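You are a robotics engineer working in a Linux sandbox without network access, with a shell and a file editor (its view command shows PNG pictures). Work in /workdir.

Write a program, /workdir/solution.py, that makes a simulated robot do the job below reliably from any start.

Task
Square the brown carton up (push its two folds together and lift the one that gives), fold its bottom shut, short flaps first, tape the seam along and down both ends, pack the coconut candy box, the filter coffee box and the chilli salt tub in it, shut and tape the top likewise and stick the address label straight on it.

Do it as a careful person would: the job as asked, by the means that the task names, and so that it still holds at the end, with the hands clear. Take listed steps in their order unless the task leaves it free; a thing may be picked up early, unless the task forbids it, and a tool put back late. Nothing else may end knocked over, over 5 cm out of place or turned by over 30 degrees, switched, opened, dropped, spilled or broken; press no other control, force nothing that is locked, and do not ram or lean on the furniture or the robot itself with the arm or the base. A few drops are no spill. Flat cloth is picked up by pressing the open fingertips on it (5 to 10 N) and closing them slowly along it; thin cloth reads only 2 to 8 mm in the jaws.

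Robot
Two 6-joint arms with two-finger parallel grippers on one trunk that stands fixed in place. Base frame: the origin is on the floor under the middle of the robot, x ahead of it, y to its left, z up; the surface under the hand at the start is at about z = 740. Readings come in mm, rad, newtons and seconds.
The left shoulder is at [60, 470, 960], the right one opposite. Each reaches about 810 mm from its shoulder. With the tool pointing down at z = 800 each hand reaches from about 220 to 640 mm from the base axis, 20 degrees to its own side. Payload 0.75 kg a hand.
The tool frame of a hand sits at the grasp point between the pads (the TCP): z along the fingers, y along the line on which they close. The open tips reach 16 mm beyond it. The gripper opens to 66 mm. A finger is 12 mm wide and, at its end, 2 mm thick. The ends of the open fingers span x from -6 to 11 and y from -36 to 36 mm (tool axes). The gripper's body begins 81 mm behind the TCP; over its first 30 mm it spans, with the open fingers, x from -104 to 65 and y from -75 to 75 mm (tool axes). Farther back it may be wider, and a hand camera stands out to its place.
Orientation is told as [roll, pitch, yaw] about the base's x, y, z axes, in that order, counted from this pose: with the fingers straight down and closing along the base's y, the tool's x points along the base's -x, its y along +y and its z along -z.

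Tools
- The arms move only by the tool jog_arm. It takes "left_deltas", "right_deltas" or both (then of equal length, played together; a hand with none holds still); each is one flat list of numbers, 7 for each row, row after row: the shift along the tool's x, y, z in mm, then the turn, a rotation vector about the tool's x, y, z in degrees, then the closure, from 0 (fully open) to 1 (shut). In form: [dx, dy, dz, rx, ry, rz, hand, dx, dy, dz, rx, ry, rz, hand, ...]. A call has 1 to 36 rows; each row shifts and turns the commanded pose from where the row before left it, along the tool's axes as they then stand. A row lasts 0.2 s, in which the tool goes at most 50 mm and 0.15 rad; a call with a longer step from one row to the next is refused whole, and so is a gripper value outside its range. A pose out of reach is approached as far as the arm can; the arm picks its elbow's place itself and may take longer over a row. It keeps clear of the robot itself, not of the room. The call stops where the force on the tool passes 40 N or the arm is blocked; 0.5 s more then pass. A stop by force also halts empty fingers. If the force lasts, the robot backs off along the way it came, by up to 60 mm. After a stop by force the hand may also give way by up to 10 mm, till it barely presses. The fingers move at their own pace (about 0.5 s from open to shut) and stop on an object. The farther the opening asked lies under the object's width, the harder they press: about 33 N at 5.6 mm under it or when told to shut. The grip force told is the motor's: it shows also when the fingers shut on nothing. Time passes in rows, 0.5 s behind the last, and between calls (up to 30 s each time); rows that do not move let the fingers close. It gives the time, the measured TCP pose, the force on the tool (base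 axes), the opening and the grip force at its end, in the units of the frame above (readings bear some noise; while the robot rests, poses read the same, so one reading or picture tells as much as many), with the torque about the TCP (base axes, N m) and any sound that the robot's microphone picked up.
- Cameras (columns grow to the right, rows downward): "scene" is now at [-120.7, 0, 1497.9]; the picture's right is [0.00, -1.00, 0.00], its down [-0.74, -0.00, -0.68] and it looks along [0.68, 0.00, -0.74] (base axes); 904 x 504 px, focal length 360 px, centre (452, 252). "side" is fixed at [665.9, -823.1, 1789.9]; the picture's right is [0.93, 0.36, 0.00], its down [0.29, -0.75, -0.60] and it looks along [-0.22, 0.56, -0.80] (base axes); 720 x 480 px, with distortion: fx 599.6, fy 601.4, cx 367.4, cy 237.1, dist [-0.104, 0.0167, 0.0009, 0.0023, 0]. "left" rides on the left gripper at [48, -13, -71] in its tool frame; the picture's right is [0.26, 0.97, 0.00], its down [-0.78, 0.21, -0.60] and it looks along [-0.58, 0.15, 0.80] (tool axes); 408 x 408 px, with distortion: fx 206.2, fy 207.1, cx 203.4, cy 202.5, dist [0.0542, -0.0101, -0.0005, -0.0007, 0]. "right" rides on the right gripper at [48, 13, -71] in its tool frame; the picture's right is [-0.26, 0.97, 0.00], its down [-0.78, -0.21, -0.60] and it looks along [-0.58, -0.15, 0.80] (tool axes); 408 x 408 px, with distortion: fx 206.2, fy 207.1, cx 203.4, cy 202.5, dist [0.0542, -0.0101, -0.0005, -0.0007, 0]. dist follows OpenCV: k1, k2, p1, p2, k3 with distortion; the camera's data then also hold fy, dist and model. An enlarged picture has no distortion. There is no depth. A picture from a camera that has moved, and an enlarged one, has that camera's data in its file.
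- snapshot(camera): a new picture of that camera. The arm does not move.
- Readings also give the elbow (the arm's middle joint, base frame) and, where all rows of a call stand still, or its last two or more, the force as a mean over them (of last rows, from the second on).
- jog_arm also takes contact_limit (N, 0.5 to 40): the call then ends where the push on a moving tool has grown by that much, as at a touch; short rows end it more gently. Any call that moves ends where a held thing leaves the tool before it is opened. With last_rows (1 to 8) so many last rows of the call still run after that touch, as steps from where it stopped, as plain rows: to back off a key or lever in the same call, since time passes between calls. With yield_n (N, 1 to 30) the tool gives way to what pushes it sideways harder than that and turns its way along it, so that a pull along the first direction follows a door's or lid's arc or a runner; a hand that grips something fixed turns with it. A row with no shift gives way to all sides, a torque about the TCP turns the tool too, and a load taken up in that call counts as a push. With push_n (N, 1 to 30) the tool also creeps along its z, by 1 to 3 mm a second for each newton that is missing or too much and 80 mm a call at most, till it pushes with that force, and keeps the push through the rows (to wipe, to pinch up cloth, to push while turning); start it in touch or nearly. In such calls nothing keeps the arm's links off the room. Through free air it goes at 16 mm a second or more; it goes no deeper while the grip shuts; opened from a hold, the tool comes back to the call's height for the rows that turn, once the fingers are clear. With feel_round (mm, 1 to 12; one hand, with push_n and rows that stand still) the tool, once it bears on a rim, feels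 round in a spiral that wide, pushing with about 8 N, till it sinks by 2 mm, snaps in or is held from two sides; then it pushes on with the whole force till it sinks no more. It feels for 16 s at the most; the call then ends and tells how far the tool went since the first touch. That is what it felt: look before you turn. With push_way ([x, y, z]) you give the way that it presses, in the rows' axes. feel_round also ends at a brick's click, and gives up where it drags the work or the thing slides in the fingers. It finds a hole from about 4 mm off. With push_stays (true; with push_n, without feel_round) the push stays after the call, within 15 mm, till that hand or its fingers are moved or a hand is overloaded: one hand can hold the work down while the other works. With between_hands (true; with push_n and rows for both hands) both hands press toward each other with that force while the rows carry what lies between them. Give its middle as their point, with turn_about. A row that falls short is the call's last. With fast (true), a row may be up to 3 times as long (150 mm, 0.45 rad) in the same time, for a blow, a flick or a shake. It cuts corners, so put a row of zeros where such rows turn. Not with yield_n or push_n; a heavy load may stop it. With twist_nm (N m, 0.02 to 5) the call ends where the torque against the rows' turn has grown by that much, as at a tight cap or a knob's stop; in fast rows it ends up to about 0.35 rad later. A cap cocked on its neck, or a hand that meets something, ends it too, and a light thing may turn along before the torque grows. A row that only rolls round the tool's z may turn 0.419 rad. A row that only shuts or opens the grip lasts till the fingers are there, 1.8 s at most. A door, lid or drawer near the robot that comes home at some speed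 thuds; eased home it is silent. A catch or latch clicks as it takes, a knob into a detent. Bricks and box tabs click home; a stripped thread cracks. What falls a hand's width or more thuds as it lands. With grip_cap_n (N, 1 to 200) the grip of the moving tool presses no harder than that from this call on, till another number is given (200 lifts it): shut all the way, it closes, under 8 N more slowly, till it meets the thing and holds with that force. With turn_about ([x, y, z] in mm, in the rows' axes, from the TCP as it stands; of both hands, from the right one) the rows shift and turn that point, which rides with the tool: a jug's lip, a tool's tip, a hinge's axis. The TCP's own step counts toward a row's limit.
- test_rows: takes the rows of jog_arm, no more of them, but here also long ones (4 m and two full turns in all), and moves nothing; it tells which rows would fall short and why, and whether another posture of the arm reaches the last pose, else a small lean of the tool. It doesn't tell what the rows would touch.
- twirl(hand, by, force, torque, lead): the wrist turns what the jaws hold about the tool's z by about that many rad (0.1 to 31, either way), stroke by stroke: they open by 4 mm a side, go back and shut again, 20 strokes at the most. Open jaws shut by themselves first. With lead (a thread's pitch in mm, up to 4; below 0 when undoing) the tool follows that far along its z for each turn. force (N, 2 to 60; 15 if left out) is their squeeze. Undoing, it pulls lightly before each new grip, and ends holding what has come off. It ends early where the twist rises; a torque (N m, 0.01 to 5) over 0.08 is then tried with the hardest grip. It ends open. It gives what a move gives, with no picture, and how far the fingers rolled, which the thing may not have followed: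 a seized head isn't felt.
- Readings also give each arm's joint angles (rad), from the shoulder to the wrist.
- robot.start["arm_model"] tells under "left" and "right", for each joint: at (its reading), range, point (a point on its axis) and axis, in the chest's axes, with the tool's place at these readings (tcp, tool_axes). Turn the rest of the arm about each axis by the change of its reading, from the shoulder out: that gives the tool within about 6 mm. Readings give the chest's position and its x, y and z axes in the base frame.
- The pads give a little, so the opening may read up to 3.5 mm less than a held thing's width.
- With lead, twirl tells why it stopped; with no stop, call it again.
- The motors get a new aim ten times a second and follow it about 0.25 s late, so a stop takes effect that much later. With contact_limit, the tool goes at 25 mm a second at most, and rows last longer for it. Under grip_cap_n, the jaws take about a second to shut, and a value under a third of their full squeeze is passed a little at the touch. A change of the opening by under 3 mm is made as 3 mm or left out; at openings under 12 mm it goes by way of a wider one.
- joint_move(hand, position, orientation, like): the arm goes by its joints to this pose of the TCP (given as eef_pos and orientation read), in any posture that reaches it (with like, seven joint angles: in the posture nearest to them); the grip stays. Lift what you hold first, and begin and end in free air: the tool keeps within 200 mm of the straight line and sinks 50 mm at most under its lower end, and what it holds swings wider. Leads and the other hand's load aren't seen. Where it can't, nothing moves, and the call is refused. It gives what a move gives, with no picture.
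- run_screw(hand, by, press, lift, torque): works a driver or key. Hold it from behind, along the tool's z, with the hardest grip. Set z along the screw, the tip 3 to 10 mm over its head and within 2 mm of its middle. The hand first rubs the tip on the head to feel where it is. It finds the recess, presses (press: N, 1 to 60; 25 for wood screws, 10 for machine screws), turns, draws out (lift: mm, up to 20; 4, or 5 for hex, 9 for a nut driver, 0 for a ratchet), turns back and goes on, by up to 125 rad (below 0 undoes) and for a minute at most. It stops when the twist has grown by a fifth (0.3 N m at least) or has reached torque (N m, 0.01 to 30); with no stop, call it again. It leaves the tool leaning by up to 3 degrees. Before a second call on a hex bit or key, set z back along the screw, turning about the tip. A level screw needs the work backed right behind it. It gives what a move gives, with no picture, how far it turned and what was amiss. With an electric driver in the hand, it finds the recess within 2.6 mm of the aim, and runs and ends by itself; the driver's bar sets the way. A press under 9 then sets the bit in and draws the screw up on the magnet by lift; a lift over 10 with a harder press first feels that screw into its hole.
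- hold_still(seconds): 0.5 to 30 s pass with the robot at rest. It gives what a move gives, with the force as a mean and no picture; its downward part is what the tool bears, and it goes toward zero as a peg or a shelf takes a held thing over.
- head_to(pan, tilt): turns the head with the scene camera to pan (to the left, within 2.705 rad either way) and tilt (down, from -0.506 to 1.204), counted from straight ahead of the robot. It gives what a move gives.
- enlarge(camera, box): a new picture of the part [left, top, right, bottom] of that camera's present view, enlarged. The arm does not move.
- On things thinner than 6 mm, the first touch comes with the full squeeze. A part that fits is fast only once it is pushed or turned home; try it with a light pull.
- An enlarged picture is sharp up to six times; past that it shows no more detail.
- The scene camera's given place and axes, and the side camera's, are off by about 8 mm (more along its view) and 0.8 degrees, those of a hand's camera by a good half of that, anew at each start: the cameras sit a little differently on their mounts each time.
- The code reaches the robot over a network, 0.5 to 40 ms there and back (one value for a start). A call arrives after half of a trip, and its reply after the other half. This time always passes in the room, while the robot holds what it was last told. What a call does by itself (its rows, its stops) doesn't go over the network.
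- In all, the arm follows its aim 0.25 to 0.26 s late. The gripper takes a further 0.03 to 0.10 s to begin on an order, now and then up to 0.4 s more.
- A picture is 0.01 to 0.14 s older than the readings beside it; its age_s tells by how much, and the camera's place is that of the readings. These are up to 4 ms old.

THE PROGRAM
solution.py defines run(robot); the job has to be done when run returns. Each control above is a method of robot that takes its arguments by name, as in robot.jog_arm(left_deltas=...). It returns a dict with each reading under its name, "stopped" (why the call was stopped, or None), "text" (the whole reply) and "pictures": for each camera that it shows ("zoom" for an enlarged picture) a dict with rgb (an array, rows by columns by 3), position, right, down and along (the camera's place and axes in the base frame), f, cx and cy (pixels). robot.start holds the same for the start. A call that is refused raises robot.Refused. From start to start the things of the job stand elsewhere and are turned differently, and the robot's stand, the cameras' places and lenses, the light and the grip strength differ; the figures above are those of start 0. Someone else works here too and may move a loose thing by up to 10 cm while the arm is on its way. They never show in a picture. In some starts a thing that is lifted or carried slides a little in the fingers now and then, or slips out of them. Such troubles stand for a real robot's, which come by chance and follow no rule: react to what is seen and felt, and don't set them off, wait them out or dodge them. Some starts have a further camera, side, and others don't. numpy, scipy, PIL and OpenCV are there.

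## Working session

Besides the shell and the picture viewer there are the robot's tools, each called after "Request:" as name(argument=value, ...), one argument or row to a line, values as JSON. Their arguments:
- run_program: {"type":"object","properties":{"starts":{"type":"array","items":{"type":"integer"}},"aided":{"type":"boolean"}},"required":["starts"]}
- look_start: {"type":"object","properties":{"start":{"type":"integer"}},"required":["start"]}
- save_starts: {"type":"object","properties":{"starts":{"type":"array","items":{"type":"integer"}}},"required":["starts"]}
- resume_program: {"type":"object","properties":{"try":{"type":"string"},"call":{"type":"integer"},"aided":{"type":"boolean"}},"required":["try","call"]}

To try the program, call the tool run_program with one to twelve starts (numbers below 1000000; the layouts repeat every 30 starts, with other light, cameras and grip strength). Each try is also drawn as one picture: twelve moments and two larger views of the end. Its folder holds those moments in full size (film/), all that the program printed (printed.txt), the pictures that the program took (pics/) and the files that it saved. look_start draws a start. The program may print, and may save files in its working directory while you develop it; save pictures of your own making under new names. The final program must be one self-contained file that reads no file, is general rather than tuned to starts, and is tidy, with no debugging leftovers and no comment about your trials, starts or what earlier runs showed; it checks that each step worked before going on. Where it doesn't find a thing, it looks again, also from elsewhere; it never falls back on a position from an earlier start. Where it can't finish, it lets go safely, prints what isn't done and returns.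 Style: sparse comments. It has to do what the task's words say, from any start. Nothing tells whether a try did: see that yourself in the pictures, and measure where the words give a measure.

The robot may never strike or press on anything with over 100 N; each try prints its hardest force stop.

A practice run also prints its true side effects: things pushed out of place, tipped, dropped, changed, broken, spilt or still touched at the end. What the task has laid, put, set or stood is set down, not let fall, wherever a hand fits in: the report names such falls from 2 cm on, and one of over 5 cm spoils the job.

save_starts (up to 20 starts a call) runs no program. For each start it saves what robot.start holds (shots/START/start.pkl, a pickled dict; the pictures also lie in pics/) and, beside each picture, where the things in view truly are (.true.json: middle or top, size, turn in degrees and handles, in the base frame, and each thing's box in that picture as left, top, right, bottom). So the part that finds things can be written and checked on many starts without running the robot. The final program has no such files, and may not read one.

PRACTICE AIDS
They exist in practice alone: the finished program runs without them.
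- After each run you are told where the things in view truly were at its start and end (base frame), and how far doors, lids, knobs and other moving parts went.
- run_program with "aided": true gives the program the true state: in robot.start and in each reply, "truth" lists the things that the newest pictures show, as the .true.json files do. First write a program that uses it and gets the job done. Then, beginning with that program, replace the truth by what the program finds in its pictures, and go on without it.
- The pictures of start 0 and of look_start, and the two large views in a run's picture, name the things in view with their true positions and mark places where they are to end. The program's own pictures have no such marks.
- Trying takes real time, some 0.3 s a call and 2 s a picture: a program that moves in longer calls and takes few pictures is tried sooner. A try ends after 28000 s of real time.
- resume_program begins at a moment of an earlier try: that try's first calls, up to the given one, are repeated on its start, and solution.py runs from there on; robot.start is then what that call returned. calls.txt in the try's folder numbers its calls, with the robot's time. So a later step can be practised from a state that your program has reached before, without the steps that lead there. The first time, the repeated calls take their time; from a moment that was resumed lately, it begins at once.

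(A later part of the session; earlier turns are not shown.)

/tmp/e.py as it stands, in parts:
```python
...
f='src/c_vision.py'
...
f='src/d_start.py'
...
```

Request:
run_program(
  starts=[46,34,32,35,36,37,38,39],
  aided=true,
)

```text
start 46: the program ran to its end; ended at 866 s after 709 calls; force stops 0; side effects: none; picture: runs/089_start46/film.png
truly, at the start (base frame, mm): brown carton middle [450.0, -120.0, 742.0], turned -90.0 degrees; coconut candy box middle [414.0, 209.0, 757.0], turned 0.0 degrees; brown carton inside top [405.0, -120.0, 823.0], turned -90.0 degrees; filter coffee box middle [431.0, 281.0, 760.0], turned 179.0 degrees; chilli salt tub middle [314.0, 302.0, 763.0], turned 32.0 degrees; address label middle [555.0, 160.0, 815.0], turned -90.0 degrees; brown carton left bottom flap middle [363.0, -90.0, 748.0], turned to 0.0 degrees (shut 90.0, open 0.0); brown carton front bottom flap middle [359.0, -120.0, 742.0], turned to 0.0 degrees (shut 90.0, open 0.0); brown carton left wall middle [450.0, -90.0, 748.0], turned to 2.0 degrees (shut 90.0, open 0.0); brown carton back bottom flap middle [359.0, -280.0, 751.0], turned to 0.0 degrees (shut 90.0, open 0.0); brown carton back wall middle [450.0, -280.0, 751.0], turned to 178.0 degrees (shut 90.0, open 0.0); brown carton left top flap middle [537.0, -90.0, 748.0], turned to 0.0 degrees (shut 90.0, open 0.0); brown carton front top flap middle [541.0, -120.0, 742.0], turned to 0.0 degrees (shut 90.0, open 0.0); brown carton right bottom flap middle [363.0, -310.0, 745.0], turned to -0.0 degrees (shut 90.0, open 0.0); brown carton right wall middle [450.0, -310.0, 745.0], turned to 2.0 degrees (shut 90.0, open 0.0); brown carton back top flap middle [541.0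, -280.0, 751.0], turned to 0.0 degrees (shut 90.0, open 0.0)
truly, at the end (base frame, mm): brown carton middle [439.0, -203.0, 792.0], turned -93.0 degrees; coconut candy box middle [376.0, -147.0, 764.0], turned -2.0 degrees; brown carton inside top [358.0, -198.0, 748.0], turned -93.0 degrees; filter coffee box middle [391.0, -208.0, 765.0], turned 177.0 degrees; chilli salt tub middle [307.0, -199.0, 767.0], turned -120.0 degrees; address label middle [320.0, -195.0, 845.0], turned 177.0 degrees; brown carton right top flap middle [354.0, -269.0, 839.0], turned to 90.0 degrees (shut 90.0, open 0.0); brown carton front top flap middle [399.0, -200.0, 843.0], turned to 90.2 degrees (shut 90.0, open 0.0); brown carton back top flap middle [316.0, -195.0, 843.0], turned to 90.3 degrees (shut 90.0, open 0.0); brown carton right wall middle [352.0, -310.0, 792.0], turned to 90.2 degrees (shut 90.0, open 0.0); brown carton left top flap middle [361.0, -127.0, 839.0], turned to 90.0 degrees (shut 90.0, open 0.0)
truly, parts that move: brown carton left bottom flap turns from 90 (shut) to 0 (open) degrees: 0 at the start, 0 to 107.3 on the way, 89.7 at the end; brown carton front bottom flap turns from 90 (shut) to 0 (open) degrees: 0 at the start, 0 to 90.3 on the way, 90 at the end; brown carton left wall turns from 90 (shut) to 0 (open) degrees: 2 at the start, 2 to 135 on the way, 90.2 at the end; brown carton back bottom flap turns from 90 (shut) to 0 (open) degrees: 0 at the start, 0 to 90.6 on the way, 90 at the end; brown carton back wall turns from 90 (shut) to 0 (open) degrees: 178 at the start, 45 to 178 on the way, 89.8 at the end; brown carton left top flap turns from 90 (shut) to 0 (open) degrees: 0 at the start, 0 to 105.6 on the way, 90 at the end; brown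 carton front top flap turns from 90 (shut) to 0 (open) degrees: 0 at the start, -1.4 to 90.4 on the way, 90.2 at the end; brown carton right bottom flap turns from 90 (shut) to 0 (open) degrees: -0 at the start, -0 to 156.5 on the way, 89.7 at the end
The carton is packed, taped and labelled.

start 34: the program ran to its end; ended at 993 s after 788 calls; force stops 0; side effects: none; picture: runs/089_start34/film.png
truly, at the start (base frame, mm): brown carton middle [392.0, -100.0, 742.0], turned -73.0 degrees; coconut candy box middle [481.0, 194.0, 757.0], turned 91.0 degrees; brown carton inside top [349.0, -113.0, 823.0], turned -73.0 degrees; filter coffee box middle [352.0, 166.0, 760.0], turned -31.0 degrees; chilli salt tub middle [423.0, 313.0, 763.0], turned -132.0 degrees; address label middle [592.0, 202.0, 815.0], turned -71.0 degrees; brown carton left bottom flap middle [299.0, -97.0, 748.0], turned to 0.0 degrees (shut 90.0, open 0.0); brown carton front bottom flap middle [305.0, -127.0, 742.0], turned to 0.0 degrees (shut 90.0, open 0.0); brown carton left wall middle [383.0, -71.0, 748.0], turned to 2.0 degrees (shut 90.0, open 0.0); brown carton left top flap middle [467.0, -46.0, 748.0], turned to 0.0 degrees (shut 90.0, open 0.0); brown carton front top flap middle [479.0, -73.0, 742.0], turned to 0.0 degrees (shut 90.0, open 0.0); brown carton back bottom flap middle [351.0, -280.0, 751.0], turned to 0.0 degrees (shut 90.0, open 0.0); brown carton back wall middle [439.0, -253.0, 751.0], turned to 178.0 degrees (shut 90.0, open 0.0); brown carton right bottom flap middle [364.0, -307.0, 745.0], turned to -0.0 degrees (shut 90.0, open 0.0); brown carton back top flap middle [526.0, -226.0, 751.0], turned to 0.0 degrees (shut 90.0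, open 0.0)
truly, at the end (base frame, mm): brown carton middle [453.0, -218.0, 792.0], turned -92.0 degrees; coconut candy box middle [392.0, -164.0, 764.0], turned -1.0 degrees; brown carton inside top [371.0, -215.0, 748.0], turned -92.0 degrees; filter coffee box middle [404.0, -226.0, 765.0], turned 0.0 degrees; chilli salt tub middle [318.0, -225.0, 768.0], turned 78.0 degrees; address label middle [337.0, -216.0, 845.0], turned 179.0 degrees; brown carton right top flap middle [369.0, -286.0, 838.0], turned to 91.0 degrees (shut 90.0, open 0.0); brown carton front top flap middle [412.0, -216.0, 843.0], turned to 90.3 degrees (shut 90.0, open 0.0); brown carton back top flap middle [330.0, -214.0, 843.0], turned to 90.3 degrees (shut 90.0, open 0.0); brown carton right wall middle [368.0, -327.0, 792.0], turned to 89.8 degrees (shut 90.0, open 0.0); brown carton left top flap middle [373.0, -144.0, 839.0], turned to 90.0 degrees (shut 90.0, open 0.0)
truly, parts that move: brown carton left bottom flap turns from 90 (shut) to 0 (open) degrees: 0 at the start, 0 to 107.9 on the way, 89.7 at the end; brown carton front bottom flap turns from 90 (shut) to 0 (open) degrees: 0 at the start, 0 to 90.3 on the way, 90 at the end; brown carton left wall turns from 90 (shut) to 0 (open) degrees: 2 at the start, 2 to 135 on the way, 89.8 at the end; brown carton left top flap turns from 90 (shut) to 0 (open) degrees: 0 at the start, 0 to 105.8 on the way, 90 at the end; brown carton front top flap turns from 90 (shut) to 0 (open) degrees: 0 at the start, -0.8 to 90.4 on the way, 90.3 at the end; brown carton back bottom flap turns from 90 (shut) to 0 (open) degrees: 0 at the start, 0 to 90.6 on the way, 90 at the end; brown carton back wall turns from 90 (shut) to 0 (open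) degrees: 178 at the start, 45 to 178 on the way, 90.2 at the end; brown carton right bottom flap turns from 90 (shut) to 0 (open) degrees: -0 at the start, -0 to 159.2 on the way, 89.7 at the end
Trouble taping the bottom: the tape has not taken.
The carton is packed, taped and labelled.

start 32: the program ran to its end; ended at 897 s after 723 calls; force stops 0; side effects: none; picture: runs/089_start32/film.png
truly, at the start (base frame, mm): brown carton middle [408.0, -171.0, 742.0], turned -75.0 degrees; coconut candy box middle [336.0, 39.0, 757.0], turned 159.0 degrees; brown carton inside top [365.0, -182.0, 823.0], turned -75.0 degrees; filter coffee box middle [336.0, 148.0, 760.0], turned -160.0 degrees; chilli salt tub middle [367.0, 297.0, 763.0], turned 79.0 degrees; address label middle [566.0, 101.0, 815.0], turned -111.0 degrees; label feeder middle [590.0, 91.0, 777.0], turned -111.0 degrees; brown carton left wall middle [400.0, -142.0, 748.0], turned to 2.0 degrees (shut 90.0, open 0.0); brown carton left bottom flap middle [316.0, -164.0, 748.0], turned to 0.0 degrees (shut 90.0, open 0.0); brown carton left top flap middle [485.0, -119.0, 748.0], turned to 0.0 degrees (shut 90.0, open 0.0); brown carton front bottom flap middle [320.0, -194.0, 742.0], turned to 0.0 degrees (shut 90.0, open 0.0); brown carton front top flap middle [496.0, -148.0, 742.0], turned to 0.0 degrees (shut 90.0, open 0.0); brown carton back bottom flap middle [361.0, -349.0, 751.0], turned to 0.0 degrees (shut 90.0, open 0.0); brown carton back wall middle [449.0, -325.0, 751.0], turned to 178.0 degrees (shut 90.0, open 0.0); brown carton right bottom flap middle [372.0, -377.0, 745.0], turned to -0.0 degrees (shut 90.0, open 0.0); brown carton right wall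 middle [457.0, -355.0, 745.0], turned to 2.0 degrees (shut 90.0, open 0.0)
truly, at the end (base frame, mm): brown carton middle [452.0, -217.0, 792.0], turned -94.0 degrees; coconut candy box middle [386.0, -159.0, 764.0], turned 180.0 degrees; brown carton inside top [370.0, -212.0, 748.0], turned -94.0 degrees; filter coffee box middle [404.0, -222.0, 765.0], turned 176.0 degrees; chilli salt tub middle [316.0, -216.0, 768.0], turned -74.0 degrees; address label middle [330.0, -211.0, 845.0], turned 177.0 degrees; brown carton right top flap middle [365.0, -283.0, 838.0], turned to 91.3 degrees (shut 90.0, open 0.0); brown carton front top flap middle [411.0, -214.0, 843.0], turned to 90.2 degrees (shut 90.0, open 0.0); brown carton back top flap middle [329.0, -210.0, 843.0], turned to 90.3 degrees (shut 90.0, open 0.0); brown carton right wall middle [363.0, -324.0, 792.0], turned to 89.7 degrees (shut 90.0, open 0.0); brown carton left top flap middle [375.0, -141.0, 839.0], turned to 90.0 degrees (shut 90.0, open 0.0)
truly, parts that move: brown carton left wall turns from 90 (shut) to 0 (open) degrees: 2 at the start, 2 to 135 on the way, 89.7 at the end; brown carton left bottom flap turns from 90 (shut) to 0 (open) degrees: 0 at the start, 0 to 106.9 on the way, 89.7 at the end; brown carton left top flap turns from 90 (shut) to 0 (open) degrees: 0 at the start, 0 to 106.3 on the way, 90 at the end; brown carton front bottom flap turns from 90 (shut) to 0 (open) degrees: 0 at the start, 0 to 90.3 on the way, 90 at the end; brown carton front top flap turns from 90 (shut) to 0 (open) degrees: 0 at the start, -1.5 to 90.6 on the way, 90.2 at the end; brown carton back bottom flap turns from 90 (shut) to 0 (open) degrees: 0 at the start, 0 to 90.5 on the way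, 90 at the end; brown carton back wall turns from 90 (shut) to 0 (open) degrees: 178 at the start, 45 to 178 on the way, 90.3 at the end; brown carton right bottom flap turns from 90 (shut) to 0 (open) degrees: -0 at the start, -0 to 156.9 on the way, 89.7 at the end
Trouble packing the goods: the chilli salt tub has been moved.
The carton is packed, taped and labelled.

start 35: the program ran to its end; ended at 456 s after 374 calls; force stops 0; side effects: none; picture: runs/089_start35/film.png
truly, at the start (base frame, mm): brown carton middle [465.0, -88.0, 742.0], turned -93.0 degrees; coconut candy box middle [389.0, 104.0, 757.0], turned 87.0 degrees; brown carton inside top [421.0, -85.0, 823.0], turned -93.0 degrees; filter coffee box middle [293.0, 67.0, 760.0], turned 53.0 degrees; chilli salt tub middle [404.0, 270.0, 763.0], turned -19.0 degrees; address label middle [520.0, 193.0, 815.0], turned -67.0 degrees; brown carton back bottom flap middle [365.0, -242.0, 751.0], turned to 0.0 degrees (shut 90.0, open 0.0); brown carton front bottom flap middle [374.0, -82.0, 742.0], turned to 0.0 degrees (shut 90.0, open 0.0); brown carton left bottom flap middle [380.0, -53.0, 748.0], turned to 0.0 degrees (shut 90.0, open 0.0); brown carton back wall middle [457.0, -247.0, 751.0], turned to 178.0 degrees (shut 90.0, open 0.0); brown carton left wall middle [467.0, -57.0, 748.0], turned to 2.0 degrees (shut 90.0, open 0.0); label feeder middle [544.0, 204.0, 777.0], turned -67.0 degrees; brown carton left top flap middle [554.0, -62.0, 748.0], turned to 0.0 degrees (shut 90.0, open 0.0); brown carton back top flap middle [548.0, -252.0, 751.0], turned to 0.0 degrees (shut 90.0, open 0.0); brown carton front top flap middle [557.0, -93.0, 742.0],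 turned to 0.0 degrees (shut 90.0, open 0.0); leaflet middle [703.0, -113.0, 873.0], turned -92.0 degrees
truly, at the end (base frame, mm): brown carton middle [282.0, -217.0, 871.0], turned -92.0 degrees; coconut candy box middle [389.0, 104.0, 757.0], turned 87.0 degrees; brown carton inside top [364.0, -220.0, 916.0], turned -92.0 degrees; filter coffee box middle [293.0, 67.0, 760.0], turned 53.0 degrees; chilli salt tub middle [404.0, 270.0, 763.0], turned -19.0 degrees; address label middle [520.0, 193.0, 815.0], turned -67.0 degrees; brown carton right bottom flap middle [361.0, -291.0, 916.0], turned to 92.6 degrees (shut 90.0, open 0.0); brown carton right wall middle [360.0, -332.0, 871.0], turned to 90.3 degrees (shut 90.0, open 0.0); brown carton back bottom flap middle [405.0, -221.0, 922.0], turned to 90.3 degrees (shut 90.0, open 0.0); brown carton front bottom flap middle [323.0, -219.0, 922.0], turned to 90.3 degrees (shut 90.0, open 0.0); brown carton back wall middle [446.0, -222.0, 871.0], turned to 89.7 degrees (shut 90.0, open 0.0); brown carton left bottom flap middle [367.0, -149.0, 918.0], turned to 90.0 degrees (shut 90.0, open 0.0); brown carton right top flap middle [360.0, -332.0, 784.0], turned to -0.0 degrees (shut 90.0, open 0.0); red tape gun middle [579.0, -565.0, 789.0], turned -35.0 degrees
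truly, parts that move: brown carton back bottom flap turns from 90 (shut) to 0 (open) degrees: 0 at the start, 0 to 90.5 on the way, 90.3 at the end; brown carton front bottom flap turns from 90 (shut) to 0 (open) degrees: 0 at the start, 0 to 90.3 on the way, 90.3 at the end; brown carton left bottom flap turns from 90 (shut) to 0 (open) degrees: 0 at the start, 0 to 106.1 on the way, 90 at the end; brown carton back wall turns from 90 (shut) to 0 (open) degrees: 178 at the start, 45 to 178 on the way, 89.7 at the end; brown carton left wall turns from 90 (shut) to 0 (open) degrees: 2 at the start, 2 to 135 on the way, 90.3 at the end; brown carton left top flap turns from 90 (shut) to 0 (open) degrees: 0 at the start, 0 to 0 on the way, 0 at the end; brown carton back top flap turns from 90 (shut) to 0 (open) degrees: 0 at the start, -0.9 to 2.1 on the way, 1.1 at the end; brown carton front top flap turns from 90 (shut) to 0 (open) degrees: 0 at the start, -1.2 to 1.2 on the way, -0.1 at the end
Trouble taping the bottom: the tape gun has slipped out of the fingers.
Trouble taping the bottom: the tape gun is not seen.
Trouble taping the bottom: the tape gun is not seen.
Not done: taping the bottom, turning the carton upright, packing the goods, folding the top shut, taping the top, sticking the label on.

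start 36: the program ran to its end; ended at 894 s after 718 calls; force stops 0; side effects: none; picture: runs/089_start36/film.png
truly, at the start (base frame, mm): brown carton middle [414.0, -124.0, 742.0], turned -86.0 degrees; coconut candy box middle [400.0, 140.0, 757.0], turned -155.0 degrees; brown carton inside top [369.0, -127.0, 823.0], turned -86.0 degrees; filter coffee box middle [381.0, 258.0, 760.0], turned -21.0 degrees; chilli salt tub middle [461.0, 395.0, 763.0], turned -92.0 degrees; address label middle [582.0, 250.0, 815.0], turned -78.0 degrees; brown carton left bottom flap middle [324.0, -100.0, 748.0], turned to 0.0 degrees (shut 90.0, open 0.0); brown carton front bottom flap middle [323.0, -131.0, 742.0], turned to 0.0 degrees (shut 90.0, open 0.0); brown carton left wall middle [412.0, -94.0, 748.0], turned to 2.0 degrees (shut 90.0, open 0.0); brown carton left top flap middle [499.0, -87.0, 748.0], turned to 0.0 degrees (shut 90.0, open 0.0); brown carton back bottom flap middle [335.0, -290.0, 751.0], turned to 0.0 degrees (shut 90.0, open 0.0); brown carton front top flap middle [505.0, -117.0, 742.0], turned to 0.0 degrees (shut 90.0, open 0.0); brown carton back wall middle [426.0, -283.0, 751.0], turned to 178.0 degrees (shut 90.0, open 0.0); brown carton right bottom flap middle [341.0, -320.0, 745.0], turned to -0.0 degrees (shut 90.0, open 0.0); brown carton right wall middle [429.0, -313.0, 745.0], turned to 2.0 degrees (shut 90.0, open 0.0); brown carton back top flap middle [517.0, -276.0, 751.0], turned to 0.0 degrees (shut 90.0, open 0.0)
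truly, at the end (base frame, mm): brown carton middle [445.0, -215.0, 792.0], turned -90.0 degrees; coconut candy box middle [378.0, -159.0, 764.0], turned -179.0 degrees; brown carton inside top [363.0, -215.0, 748.0], turned -90.0 degrees; filter coffee box middle [396.0, -224.0, 765.0], turned 0.0 degrees; chilli salt tub middle [313.0, -220.0, 768.0], turned 117.0 degrees; address label middle [325.0, -215.0, 845.0], turned -180.0 degrees; brown carton right top flap middle [363.0, -285.0, 838.0], turned to 91.3 degrees (shut 90.0, open 0.0); brown carton front top flap middle [404.0, -215.0, 843.0], turned to 90.3 degrees (shut 90.0, open 0.0); brown carton back top flap middle [322.0, -212.0, 843.0], turned to 90.3 degrees (shut 90.0, open 0.0); brown carton right wall middle [362.0, -325.0, 792.0], turned to 91.1 degrees (shut 90.0, open 0.0); brown carton left top flap middle [362.0, -142.0, 839.0], turned to 90.0 degrees (shut 90.0, open 0.0)
truly, parts that move: brown carton left bottom flap turns from 90 (shut) to 0 (open) degrees: 0 at the start, 0 to 106.1 on the way, 89.7 at the end; brown carton front bottom flap turns from 90 (shut) to 0 (open) degrees: 0 at the start, 0 to 90.3 on the way, 90 at the end; brown carton left wall turns from 90 (shut) to 0 (open) degrees: 2 at the start, 2 to 135 on the way, 91.1 at the end; brown carton left top flap turns from 90 (shut) to 0 (open) degrees: 0 at the start, 0 to 106.1 on the way, 90 at the end; brown carton back bottom flap turns from 90 (shut) to 0 (open) degrees: 0 at the start, 0 to 90.4 on the way, 90 at the end; brown carton front top flap turns from 90 (shut) to 0 (open) degrees: 0 at the start, -2.9 to 90.4 on the way, 90.3 at the end; brown carton back wall turns from 90 (shut) to 0 (open) degrees: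 178 at the start, 45 to 178 on the way, 88.9 at the end; brown carton right bottom flap turns from 90 (shut) to 0 (open) degrees: -0 at the start, -0 to 153.1 on the way, 89.7 at the end
The carton is packed, taped and labelled.

start 37: the program ran to its end; ended at 491 s after 412 calls; force stops 0; side effects: none; picture: runs/089_start37/film.png
truly, at the start (base frame, mm): brown carton middle [347.0, -118.0, 742.0], turned -95.0 degrees; coconut candy box middle [360.0, 51.0, 757.0], turned -9.0 degrees; brown carton inside top [303.0, -114.0, 823.0], turned -95.0 degrees; filter coffee box middle [319.0, 148.0, 760.0], turned -3.0 degrees; chilli salt tub middle [326.0, 280.0, 763.0], turned 38.0 degrees; address label middle [495.0, 152.0, 815.0], turned -95.0 degrees; brown carton left wall middle [350.0, -88.0, 748.0], turned to 2.0 degrees (shut 90.0, open 0.0); brown carton left top flap middle [437.0, -95.0, 748.0], turned to 0.0 degrees (shut 90.0, open 0.0); brown carton front top flap middle [438.0, -126.0, 742.0], turned to 0.0 degrees (shut 90.0, open 0.0); brown carton back wall middle [333.0, -277.0, 751.0], turned to 178.0 degrees (shut 90.0, open 0.0); brown carton left bottom flap middle [263.0, -80.0, 748.0], turned to 0.0 degrees (shut 90.0, open 0.0); brown carton back top flap middle [424.0, -285.0, 751.0], turned to 0.0 degrees (shut 90.0, open 0.0); brown carton front bottom flap middle [256.0, -110.0, 742.0], turned to 0.0 degrees (shut 90.0, open 0.0); brown carton back bottom flap middle [242.0, -269.0, 751.0], turned to 0.0 degrees (shut 90.0, open 0.0); leaflet middle [680.0, -169.0, 873.0], turned -88.0 degrees; label feeder middle [521.0, 150.0, 777.0], turned -95.0 degrees
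truly, at the end (base frame, mm): brown carton middle [446.0, -222.0, 792.0], turned -89.0 degrees; coconut candy box middle [358.0, 43.0, 757.0], turned -11.0 degrees; brown carton inside top [364.0, -223.0, 748.0], turned -89.0 degrees; filter coffee box middle [319.0, 148.0, 760.0], turned -3.0 degrees; chilli salt tub middle [326.0, 280.0, 763.0], turned 38.0 degrees; address label middle [495.0, 152.0, 815.0], turned -95.0 degrees; brown carton right top flap middle [366.0, -333.0, 880.0], turned to -0.0 degrees (shut 90.0, open 0.0); red tape gun middle [461.0, -541.0, 769.0], turned 4.0 degrees; brown carton right wall middle [366.0, -333.0, 792.0], turned to 91.3 degrees (shut 90.0, open 0.0)
truly, parts that move: brown carton left wall turns from 90 (shut) to 0 (open) degrees: 2 at the start, 2 to 135 on the way, 91.2 at the end; brown carton left top flap turns from 90 (shut) to 0 (open) degrees: 0 at the start, 0 to 0 on the way, 0 at the end; brown carton front top flap turns from 90 (shut) to 0 (open) degrees: 0 at the start, -1.9 to 1.2 on the way, 0.2 at the end; brown carton back wall turns from 90 (shut) to 0 (open) degrees: 178 at the start, 45 to 178 on the way, 88.8 at the end; brown carton left bottom flap turns from 90 (shut) to 0 (open) degrees: 0 at the start, 0 to 107 on the way, 90 at the end; brown carton back top flap turns from 90 (shut) to 0 (open) degrees: 0 at the start, -0.2 to 2.3 on the way, 0.3 at the end; brown carton front bottom flap turns from 90 (shut) to 0 (open) degrees: 0 at the start, -1.5 to 90.3 on the way, 90.3 at the end; brown carton back bottom flap turns from 90 (shut) to 0 (open) degrees: 0 at the start, -1.5 to 90.9 on the way, 90.3 at the end
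Trouble packing the goods: the coconut candy box is not well in the fingers.
Trouble packing the goods: the coconut candy box is not well in the fingers.
Trouble packing the goods: the coconut candy box is not well in the fingers.
Not done: packing the goods, folding the top shut, taping the top, sticking the label on.

start 38: the program ran to its end; ended at 1035 s after 849 calls; force stops 0; side effects: none; picture: runs/089_start38/film.png
truly, at the start (base frame, mm): brown carton middle [450.0, -70.0, 742.0], turned -90.0 degrees; coconut candy box middle [340.0, 183.0, 757.0], turned -98.0 degrees; brown carton inside top [405.0, -70.0, 823.0], turned -90.0 degrees; filter coffee box middle [407.0, 370.0, 760.0], turned 150.0 degrees; chilli salt tub middle [477.0, 95.0, 763.0], turned -31.0 degrees; address label middle [555.0, 210.0, 815.0], turned -90.0 degrees; brown carton front bottom flap middle [359.0, -70.0, 742.0], turned to 0.0 degrees (shut 90.0, open 0.0); brown carton left bottom flap middle [363.0, -40.0, 748.0], turned to 0.0 degrees (shut 90.0, open 0.0); brown carton back bottom flap middle [359.0, -230.0, 751.0], turned to 0.0 degrees (shut 90.0, open 0.0); brown carton right bottom flap middle [363.0, -260.0, 745.0], turned to -0.0 degrees (shut 90.0, open 0.0); brown carton left wall middle [450.0, -40.0, 748.0], turned to 2.0 degrees (shut 90.0, open 0.0); brown carton back wall middle [450.0, -230.0, 751.0], turned to 178.0 degrees (shut 90.0, open 0.0); label feeder middle [581.0, 210.0, 777.0], turned -90.0 degrees; brown carton right wall middle [450.0, -260.0, 745.0], turned to 2.0 degrees (shut 90.0, open 0.0); brown carton left top flap middle [537.0, -40.0, 748.0], turned to 0.0 degrees (shut 90.0, open 0.0); brown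 carton front top flap middle [541.0, -70.0, 742.0], turned to 0.0 degrees (shut 90.0, open 0.0)
truly, at the end (base frame, mm): brown carton middle [440.0, -214.0, 792.0], turned -92.0 degrees; coconut candy box middle [375.0, -161.0, 764.0], turned 179.0 degrees; brown carton inside top [358.0, -212.0, 748.0], turned -92.0 degrees; filter coffee box middle [392.0, -220.0, 765.0], turned -1.0 degrees; chilli salt tub middle [305.0, -215.0, 768.0], turned 176.0 degrees; address label middle [320.0, -210.0, 845.0], turned 179.0 degrees; brown carton right top flap middle [357.0, -282.0, 839.0], turned to 90.1 degrees (shut 90.0, open 0.0); brown carton front top flap middle [399.0, -213.0, 843.0], turned to 90.2 degrees (shut 90.0, open 0.0); brown carton back top flap middle [317.0, -208.0, 843.0], turned to 90.3 degrees (shut 90.0, open 0.0); brown carton right wall middle [355.0, -322.0, 792.0], turned to 90.8 degrees (shut 90.0, open 0.0)
truly, parts that move: brown carton front bottom flap turns from 90 (shut) to 0 (open) degrees: 0 at the start, -1.4 to 90.3 on the way, 90 at the end; brown carton left bottom flap turns from 90 (shut) to 0 (open) degrees: 0 at the start, 0 to 106.3 on the way, 89.7 at the end; brown carton back bottom flap turns from 90 (shut) to 0 (open) degrees: 0 at the start, -1.1 to 90.6 on the way, 90 at the end; brown carton right bottom flap turns from 90 (shut) to 0 (open) degrees: -0 at the start, -0 to 155.9 on the way, 89.7 at the end; brown carton left wall turns from 90 (shut) to 0 (open) degrees: 2 at the start, 2 to 135 on the way, 90.8 at the end; brown carton back wall turns from 90 (shut) to 0 (open) degrees: 178 at the start, 45 to 178 on the way, 89.2 at the end; brown carton right wall turns from 90 (shut) to 0 (open) degrees: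 2 at the start, 2 to 135 on the way, 90.8 at the end; brown carton left top flap turns from 90 (shut) to 0 (open) degrees: 0 at the start, 0 to 106.2 on the way, 90 at the end
Trouble taping the top: the tape does not cover the seam and both ends.
Trouble taping the top: the tape gun has slipped out of the fingers.
The carton is packed, taped and labelled.

start 39: the program ran to its end; ended at 868 s after 715 calls; force stops 0; side effects: none; picture: runs/089_start39/film.png
truly, at the start (base frame, mm): brown carton middle [423.0, -155.0, 742.0], turned -73.0 degrees; coconut candy box middle [386.0, 130.0, 757.0], turned -12.0 degrees; brown carton inside top [380.0, -168.0, 823.0], turned -73.0 degrees; filter coffee box middle [393.0, 253.0, 760.0], turned -83.0 degrees; chilli salt tub middle [314.0, 228.0, 763.0], turned -176.0 degrees; address label middle [526.0, 139.0, 815.0], turned -73.0 degrees; brown carton left bottom flap middle [331.0, -151.0, 748.0], turned to 0.0 degrees (shut 90.0, open 0.0); brown carton front bottom flap middle [336.0, -181.0, 742.0], turned to 0.0 degrees (shut 90.0, open 0.0); brown carton left wall middle [414.0, -126.0, 748.0], turned to 2.0 degrees (shut 90.0, open 0.0); label feeder middle [550.0, 147.0, 777.0], turned -73.0 degrees; brown carton back bottom flap middle [382.0, -334.0, 751.0], turned to 0.0 degrees (shut 90.0, open 0.0); brown carton left top flap middle [498.0, -100.0, 748.0], turned to 0.0 degrees (shut 90.0, open 0.0); brown carton front top flap middle [510.0, -128.0, 742.0], turned to 0.0 degrees (shut 90.0, open 0.0); brown carton back wall middle [470.0, -308.0, 751.0], turned to 178.0 degrees (shut 90.0, open 0.0); brown carton back top flap middle [557.0, -281.0, 751.0], turned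 to 0.0 degrees (shut 90.0, open 0.0)
truly, at the end (base frame, mm): brown carton middle [443.0, -208.0, 792.0], turned -90.0 degrees; coconut candy box middle [381.0, -150.0, 764.0], turned -1.0 degrees; brown carton inside top [361.0, -208.0, 748.0], turned -90.0 degrees; filter coffee box middle [396.0, -212.0, 765.0], turned -180.0 degrees; chilli salt tub middle [308.0, -213.0, 768.0], turned 4.0 degrees; address label middle [325.0, -205.0, 845.0], turned -179.0 degrees; brown carton right top flap middle [363.0, -277.0, 839.0], turned to 90.0 degrees (shut 90.0, open 0.0); brown carton front top flap middle [402.0, -208.0, 843.0], turned to 90.2 degrees (shut 90.0, open 0.0); brown carton back top flap middle [320.0, -202.0, 843.0], turned to 90.3 degrees (shut 90.0, open 0.0); brown carton right wall middle [361.0, -317.0, 792.0], turned to 92.0 degrees (shut 90.0, open 0.0); brown carton left top flap middle [360.0, -134.0, 839.0], turned to 90.0 degrees (shut 90.0, open 0.0); red tape gun middle [451.0, -505.0, 769.0], turned 15.0 degrees
truly, parts that move: brown carton left bottom flap turns from 90 (shut) to 0 (open) degrees: 0 at the start, 0 to 107.5 on the way, 89.7 at the end; brown carton front bottom flap turns from 90 (shut) to 0 (open) degrees: 0 at the start, 0 to 90.3 on the way, 90 at the end; brown carton left wall turns from 90 (shut) to 0 (open) degrees: 2 at the start, 2 to 135 on the way, 92 at the end; brown carton back bottom flap turns from 90 (shut) to 0 (open) degrees: 0 at the start, 0 to 90.7 on the way, 90 at the end; brown carton left top flap turns from 90 (shut) to 0 (open) degrees: 0 at the start, 0 to 105.9 on the way, 90 at the end; brown carton front top flap turns from 90 (shut) to 0 (open) degrees: 0 at the start, -0.6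 to 90.3 on the way, 90.2 at the end; brown carton back wall turns from 90 (shut) to 0 (open) degrees: 178 at the start, 45 to 178 on the way, 88 at the end; brown carton back top flap turns from 90 (shut) to 0 (open) degrees: 0 at the start, -0.6 to 90.3 on the way, 90.3 at the end
The carton is packed, taped and labelled.
```

```bash
cd /workdir; cat > dev/f.sh <<'E'
#!/bin/bash
# f.sh RUNDIR before [width]: log lines before each failure
sed 's/q[01]\.[0-9]* e[01]\.[0-9]* //g; s/good [a-z]* \[[0-9. ]*\] //g; s/np.float32//g; s/aim //; s/ F\[[^]]*\]//g' /workdir/runs/$1/log.txt | grep -v '^box\|^Trouble' | grep -B${2:-3} FAILED | cut -c1-${3:-170}
E
chmod +x dev/f.sh; for s in 37 32; do echo == $s; dev/f.sh 089_start$s 3; done; echo == 35; dev/f.sh 089_start35 26; echo == 34;  dev/f.sh 089_start34 8
```

```text
== 37
close right green [-12.5 1.8] -2.5 0.93 | good [-3 -2 0] yaw 0 tilt 0
gripped (0, 65, 14) l [6 -2 -12] w58 r [-2 -1 -7] w50
close right green [-24.8 2.5] 7.0 0.83 | good [-3 -4 0] yaw -1 tilt 0
  FAILED call 361 t 452 l [6 -2 -12] w58 r [-2 -1 -7] w66 | true [364 -221 792] 1.0 tilt 90 wall 91.2 bot [90, 90, 90, 90] top [0, 0, 0, 0] ['pack_next:1772', 'put_in:170
close right green [-10.8 2] -1.5 0.94 | good [-3 -2 0] yaw -0 tilt 0
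gripped (0, 65, 14) l [5 -2 -11] w58 r [-2 -2 -5] w50
close right green [-22.5 2] 6.0 0.83 | good [-2 -5 0] yaw -0 tilt 0
  FAILED call 384 t 469 l [5 -2 -11] w58 r [-2 -2 -6] w66 | true [364 -221 792] 1.0 tilt 90 wall 91.2 bot [90, 90, 90, 90] top [0, 0, 0, 0] ['pack_next:1772', 'put_in:170
close right green [-13.5 1.8] -2.0 0.92 | good [-2 -2 0] yaw 0 tilt 0
gripped (0, 65, 14) l [4 -1 -9] w58 r [-2 -2 -8] w50
close right green [-25 2] 6.0 0.84 | good [-2 -6 0] yaw -1 tilt 0
  FAILED call 407 t 486 l [4 -1 -9] w58 r [-3 -4 -8] w66 | true [364 -221 792] 1.0 tilt 90 wall 91.2 bot [90, 90, 90, 90] top [0, 0, 0, 0] ['pack_next:1772', 'put_in:1703
== 32
carried l [6 -1 -12] w58 r [0 -1 -1] w49 | good [-4 -8 3] yaw -1 tilt 14 | true [376 -224 792] -1.0 til
inside green 3085 [5500] | good [22 43 -30] yaw 0 tilt 0
close left card [6.2 22] 0.0 0.86 | good [19 51 0] yaw 81 tilt 0
  FAILED call 386 t 483 l [0 -1 0] w66 r [2 1 -4] w66 | true [376 -224 792] -1.0 tilt 90 wall 89.7 bot [90, 90, 90, 90] top [0, 0, 1, 0] ['pack_next:1774', 'hand_over:172
== 35
lying [372.1 -142.8 3 21.5 0] | true [371.0, -146.0, 742.0] 3.0 tilt 0 wall 22.3
lying [371.6 -142.3 3 21.5 0] | true [371.0, -146.0, 742.0] 3.0 tilt 0 wall 22.3
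lying [372.1 -143.3 3 21.5 0] | true [371.0, -146.0, 742.0] 3.0 tilt 0 wall 22.3
half l [1 -2 0] w40 r [2 0 1] w40 | true [372.0, -149.0, 742.0] 3.0 tilt 0 wall 64.1
risen l [-4 -1 -4] w40 r [-2 4 -2] w49 | true [368.0, -151.0, 742.0] 4.0 tilt 0 wall 95.2
upright l [-1 1 -2] w40 r [-3 3 -3] w54 | true [368.0, -151.0, 742.0] 4.0 tilt 0 wall 103.1
past l [7 -3 -17] w40 r [-4 3 -5] w56
lying [369.1 -146.3 4.2 115 0] | true [368.0, -151.0, 742.0] 4.0 tilt 0 wall 115.8
over l [6 -2 -15] w40 r [1 0 2] w59 | true [373.0, -143.0, 742.0] 4.0 tilt 0 wall 135.0
lying [370.6 -141.3 3.8 92.2 0] | true [370.0, -145.0, 742.0] 3.0 tilt 0 wall 92.1
MARK square_up 136 t 167
lying [370.6 -141.3 3.8 92.2 0] | true [370.0, -145.0, 742.0] 3.0 tilt 0 wall 92.1
lying [370.6 -141.3 3.8 92.2 0] | true [370.0, -145.0, 742.0] 3.0 tilt 0 wall 92.1
squeeze l [3 0 0] w58 r [5 -2 -1] w58 | true [372 -142 824] 3.0 tilt 0 wall 90.3 bot [0, 0, 0, 0] top [0, 0, 0, 0]
rolled l [-1 0 -4] w58 r [0 -2 -1] w58 | true [368 -224 963] 0.0 tilt 90 wall 89.6 bot [0, 0, 0, 0] top [0, 0, 0, 0]
down l [0 0 3] w58 r [1 -3 2] w58 | true [368 -224 871] 0.0 tilt 90 wall 89.7 bot [0, 0, 0, 0] top [0, 0, 0, 0]
MARK stand 160 t 199
shorts l [0 -1 -3] w61 r [-1 0 -1] w58 | true [366 -224 871] 0.0 tilt 90 wall 89.6 bot [0, 106, 0, 104] top [-1, 0, 0, 0]
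STOP 185 stopped in row 4 (right hand): the held thing left the tool; the commanded pose is now the measured one
crease l [0 0 0] w61 r [0 -1 -1] w17 | true [366 -218 872] 1.0 tilt 90 wall 89.0 bot [0, 60, 0, 156] top [0, 0, 1, 0]
pin l [-2 -3 -4] w40 r [1 1 -2] w0 | true [366 -218 871] 1.0 tilt 90 wall 88.9 bot [0, 105, 0, 93] top [0, 0, 1, 0]
far l [-1 -3 -6] w40 r [-2 -1 1] w0 | true [362 -219 872] -1.0 tilt 90 wall 90.3 bot [90, 106, 0, 93] top [0, 0, 1, 0]
near l [0 -4 2] w66 r [0 -1 1] w0 | true [364 -219 871] -2.0 tilt 90 wall 90.7 bot [90, 90, 90, 93] top [2, 0, -1, 0]
held l [1 -3 2] w66 r [-1 0 0] w0 | true [364 -219 871] -2.0 tilt 90 wall 90.7 bot [90, 90, 90, 93] top [2, 0, -1, 0]
MARK shut 209 t 274
STOP 222 stopped in row 7 (right hand): the held thing left the tool; the commanded pose is now the measured one
  FAILED call 223 t 293 l [2 -5 9] w66 r [1 -1 7] w0 | true [364 -219 871] -2.0 tilt 90 wall 90.7 bot [82, 89, 84, 93] top [2, 0, -1, 0] ['take_gun:1407', 'see_held_gun:1
held gun [-17 7.1 -6.2] 0.96 [-74.1 -36.9 227.4] | true roller in tool [-67.4 -31.7 224.6] turn [-0.3 -16.3 0.8]
held gun [8.5 10.9 -8.7] 0.96 [26.2 -37.1 238.7] | true roller in tool [26.1 -35 235.6] turn [0.4 8.3 -2.7]
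held gun [24 13.1 -10] 0.92 [86.9 -36.8 222.9] | true roller in tool [94.8 -34.2 218.4] turn [0.7 25.1 2]
MARK gun 259 t 335
[0.0, 0.01, 0.01, 0.01, 0.01, 0.02, 0.02]
hover [-2 0 84] lag [-1 2 1] w22 true [-5 0 86] psi 40 tilt -0 box [-1 -4 0] 
on [-2 0 61] lag [-2 -2 -1] w22 true [-5 5 67] psi 41 tilt -0 box [-1 -4 0] ['rip']
at [-2 -70 61] lag [-4 -3 -3] w22 true [-7 -63 67] psi 42 tilt -0 box [-1 -4 0] ['rip, rip']
[0.61, 0.59, 0.58, 0.58, 0.57, 0.57, 0.57]
hover [-2 138 -12] lag [-2 2 1] w22 true [0 138 -10] psi 3 tilt -0 box [-1 -4 0] ['snap']
on [-2 97 -12] lag [-1 0 -1] w23 true [1 127 -14] psi 10 tilt -1 box [-2 -4 0] 
at [-2 97 60] lag [6 -16 4] w23 true [6 109 66] psi 13 tilt -0 box [-2 -4 0] ['rip, rip']
hover [-2 60 84] lag [5 1 2] w22 true [3 65 85] psi 26 tilt 0 box [-2 -4 0] 
on [-2 60 67] lag [-2 -4 -1] w22 true [-2 59 66] psi 25 tilt -0 box [-2 -4 0] ['snap, rip']
at [-2 95 67] lag [2 -4 0] w22 true [2 92 66] psi 24 tilt -0 box [-2 -4 0] ['rip']
at [-2 -138 67] lag [-9 -11 -11] w22 true [-10 -146 56] psi 29 tilt -1 box [-2 -4 0] ['rip, rip, rip, rip']
hover [-2 -150 34] lag [0 3 2] w22 true [0 -146 36] psi 64 tilt 1 box [-2 -4 0] 
on [-2 -116 34] lag [-4 1 5] w23 true [-2 -128 22] psi 59 tilt 2 box [-1 -4 0] ['rip']
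at [-2 -116 60] lag [-1 1 4] w23 true [1 -126 47] psi 59 tilt 2 box [-1 -4 0] ['rip']
at [-2 -116 -2] lag [-1 2 7] w23 true [0 -125 -11] psi 59 tilt 2 box [-1 -4 0] ['rip']
at [-2 -116 -2] lag [-1 6 8] w23 true [0 -130 -6] psi 37 tilt 1 box [-1 -4 0] ['snap']
off [-2 -246 18] lag [0 3 2] w23 true [0 -261 14] psi 25 tilt 1 box [-2 -4 0] 
STOP 326 stopped in row 11 (right hand): the held thing left the tool; the commanded pose is now the measured one
laid l [6 -1 -10] w0 r [10 -3 10] w0 [579 -565 789]
  FAILED call 343 t 431 l [6 -1 -11] w0 r [6 1 12] w50 | true [364 -220 871] -2.0 tilt 90 wall 90.3 bot [90, 90, 90, 93] top [1, 0, 0, 0] ['put_gun_back:1436', 'see_gun:1
  FAILED call 369 t 450 l [-2 -2 1] w66 r [2 -1 -11] w50 | true [364 -220 871] -2.0 tilt 90 wall 90.3 bot [90, 90, 90, 93] top [1, 0, 0, 0] ['take_gun:1384', 'see_gun:137
== 34
held gun [-23.5 3 -4.8] 0.94 [-95.7 -36.6 214.5] | true roller in tool [-102.1 -36.6 213.2] turn [0 -23.4 -1]
held gun [17 5.2 -8.9] 0.94 [58.4 -36.8 225.6] | true roller in tool [51.5 -37.8 231] turn [0 16.4 -0.3]
MARK gun 229 t 300
[0.04, 0.03, 0.02, 0.03, 0.01, 0.0, 0.01]
hover [-2 0 84] lag [-1 3 3] w22 true [-14 9 79] psi 40 tilt -3 box [8 0 0] 
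on [-2 0 74] lag [0 -3 -1] w22 true [-15 6 67] psi 40 tilt -3 box [8 0 0] ['rip']
at [-2 -70 74] lag [-3 0 -3] w22 true [-16 -58 67] psi 41 tilt -4 box [8 0 0] 
[0.03, 0.03, 0.02, 0.03, 0.01, 0.42, 0.43]
  FAILED call 241 t 312 l [3 -3 4] w66 r [0 1 2] w22 ['snap'] | true [376 -219 871] -1.0 tilt 90 wall 89.8 bot [90, 90, 90, 96] top [1, 0, 0, 0] ['tack:1496']
```

```bash
cd /workdir && echo == 38; dev/f.sh 089_start38 23 150; ls runs/089_start35/fail*
```

```text
== 38
[0.01, 0.01, 0.01, 0.01, 0.01, 0.01, 0.01]
hover [-2 0 84] lag [-2 4 3] w22 true [-5 10 93] psi 42 tilt -0 box [0 -5 -2] 
on [-2 0 59] lag [0 -2 0] w22 true [-4 5 66] psi 41 tilt 0 box [0 -5 -2] ['rip']
at [-2 -70 59] lag [-2 -1 -4] w22 true [-4 -59 66] psi 43 tilt 0 box [0 -5 -2] ['rip, rip']
[0.64, 0.63, 0.63, 0.63, 0.62, 0.62, 0.63]
hover [-2 138 -12] lag [-2 1 1] w22 true [-13 140 -11] psi 3 tilt -1 box [0 -5 -2] ['snap']
on [-2 90 -12] lag [-3 0 1] w23 true [-11 127 -12] psi 11 tilt -1 box [0 -5 -2] ['rip']
at [-2 90 60] lag [6 -15 4] w23 true [-2 112 66] psi 15 tilt -1 box [0 -5 -2] ['rip, snap, rip, rip']
hover [-2 60 84] lag [3 0 -1] w22 true [-3 67 85] psi 26 tilt -0 box [0 -5 -2] 
on [-2 60 66] lag [-1 -3 0] w22 true [-7 64 66] psi 26 tilt -1 box [0 -5 -2] ['rip']
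at [-2 95 66] lag [2 -5 -1] w22 true [-5 98 66] psi 26 tilt -1 box [0 -5 -2] ['rip']
at [-2 -138 66] lag [-8 -9 -10] w22 true [-11 -137 58] psi 30 tilt -1 box [0 -5 -2] ['rip, rip, rip, rip']
hover [-2 -150 34] lag [-2 2 4] w22 true [-19 -146 25] psi 61 tilt -3 box [0 -5 -2] 
on [-2 -124 34] lag [-3 1 8] w23 true [-20 -127 24] psi 60 tilt -3 box [0 -5 -2] 
at [-2 -124 60] lag [-3 2 6] w23 true [-19 -127 46] psi 59 tilt -4 box [0 -5 -2] 
at [-2 -124 -2] lag [1 2 7] w23 true [-16 -126 -14] psi 59 tilt -3 box [0 -5 -2] 
at [-2 -124 -2] lag [1 7 10] w23 true [-17 -128 -8] psi 39 tilt -3 box [0 -5 -2] ['snap']
off [-2 -246 18] lag [2 -1 1] w23 true [-14 -259 6] psi 26 tilt -3 box [0 -5 -2] 
laid l [6 -1 -11] w0 r [3 -1 3] w22 [477 -483 771]
back [7.966 1.017 0] 0.0
[0.7, 0.67, 0.68, 0.67, 0.67, 0.65, 0.61, 0.63, 0.62, 0.63, 0.63, 0.63, 0.62, 0.62, 0.64, 0.64, 0.64]
[0.27, 0.23, 0.19, 0.21]
[0.03, 0.01, 0.0, 0.0]
  FAILED call 661 t 799 l [-1 -1 -2] w66 r [-1 1 -1] w66 | true [361 -220 792] -1.0 tilt 90 wall 90.8 bot [90, 90, 90, 90] top [90, 90, 90, 90] []
STOP 686 stopped in row 5 (right hand): the held thing left the tool; the commanded pose is now the measured one
  FAILED call 687 t 830 l [-1 -2 2] w66 r [1 -2 7] w0 | true [361 -220 792] -1.0 tilt 90 wall 90.8 bot [90, 90, 90, 90] top [90, 90, 90, 90] ['take_gu
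runs/089_start35/fail224c.png
runs/089_start35/fail224i.png
runs/089_start35/fail344c.png
runs/089_start35/fail344i.png
runs/089_start35/fail370c.png
runs/089_start35/fail370i.png
```

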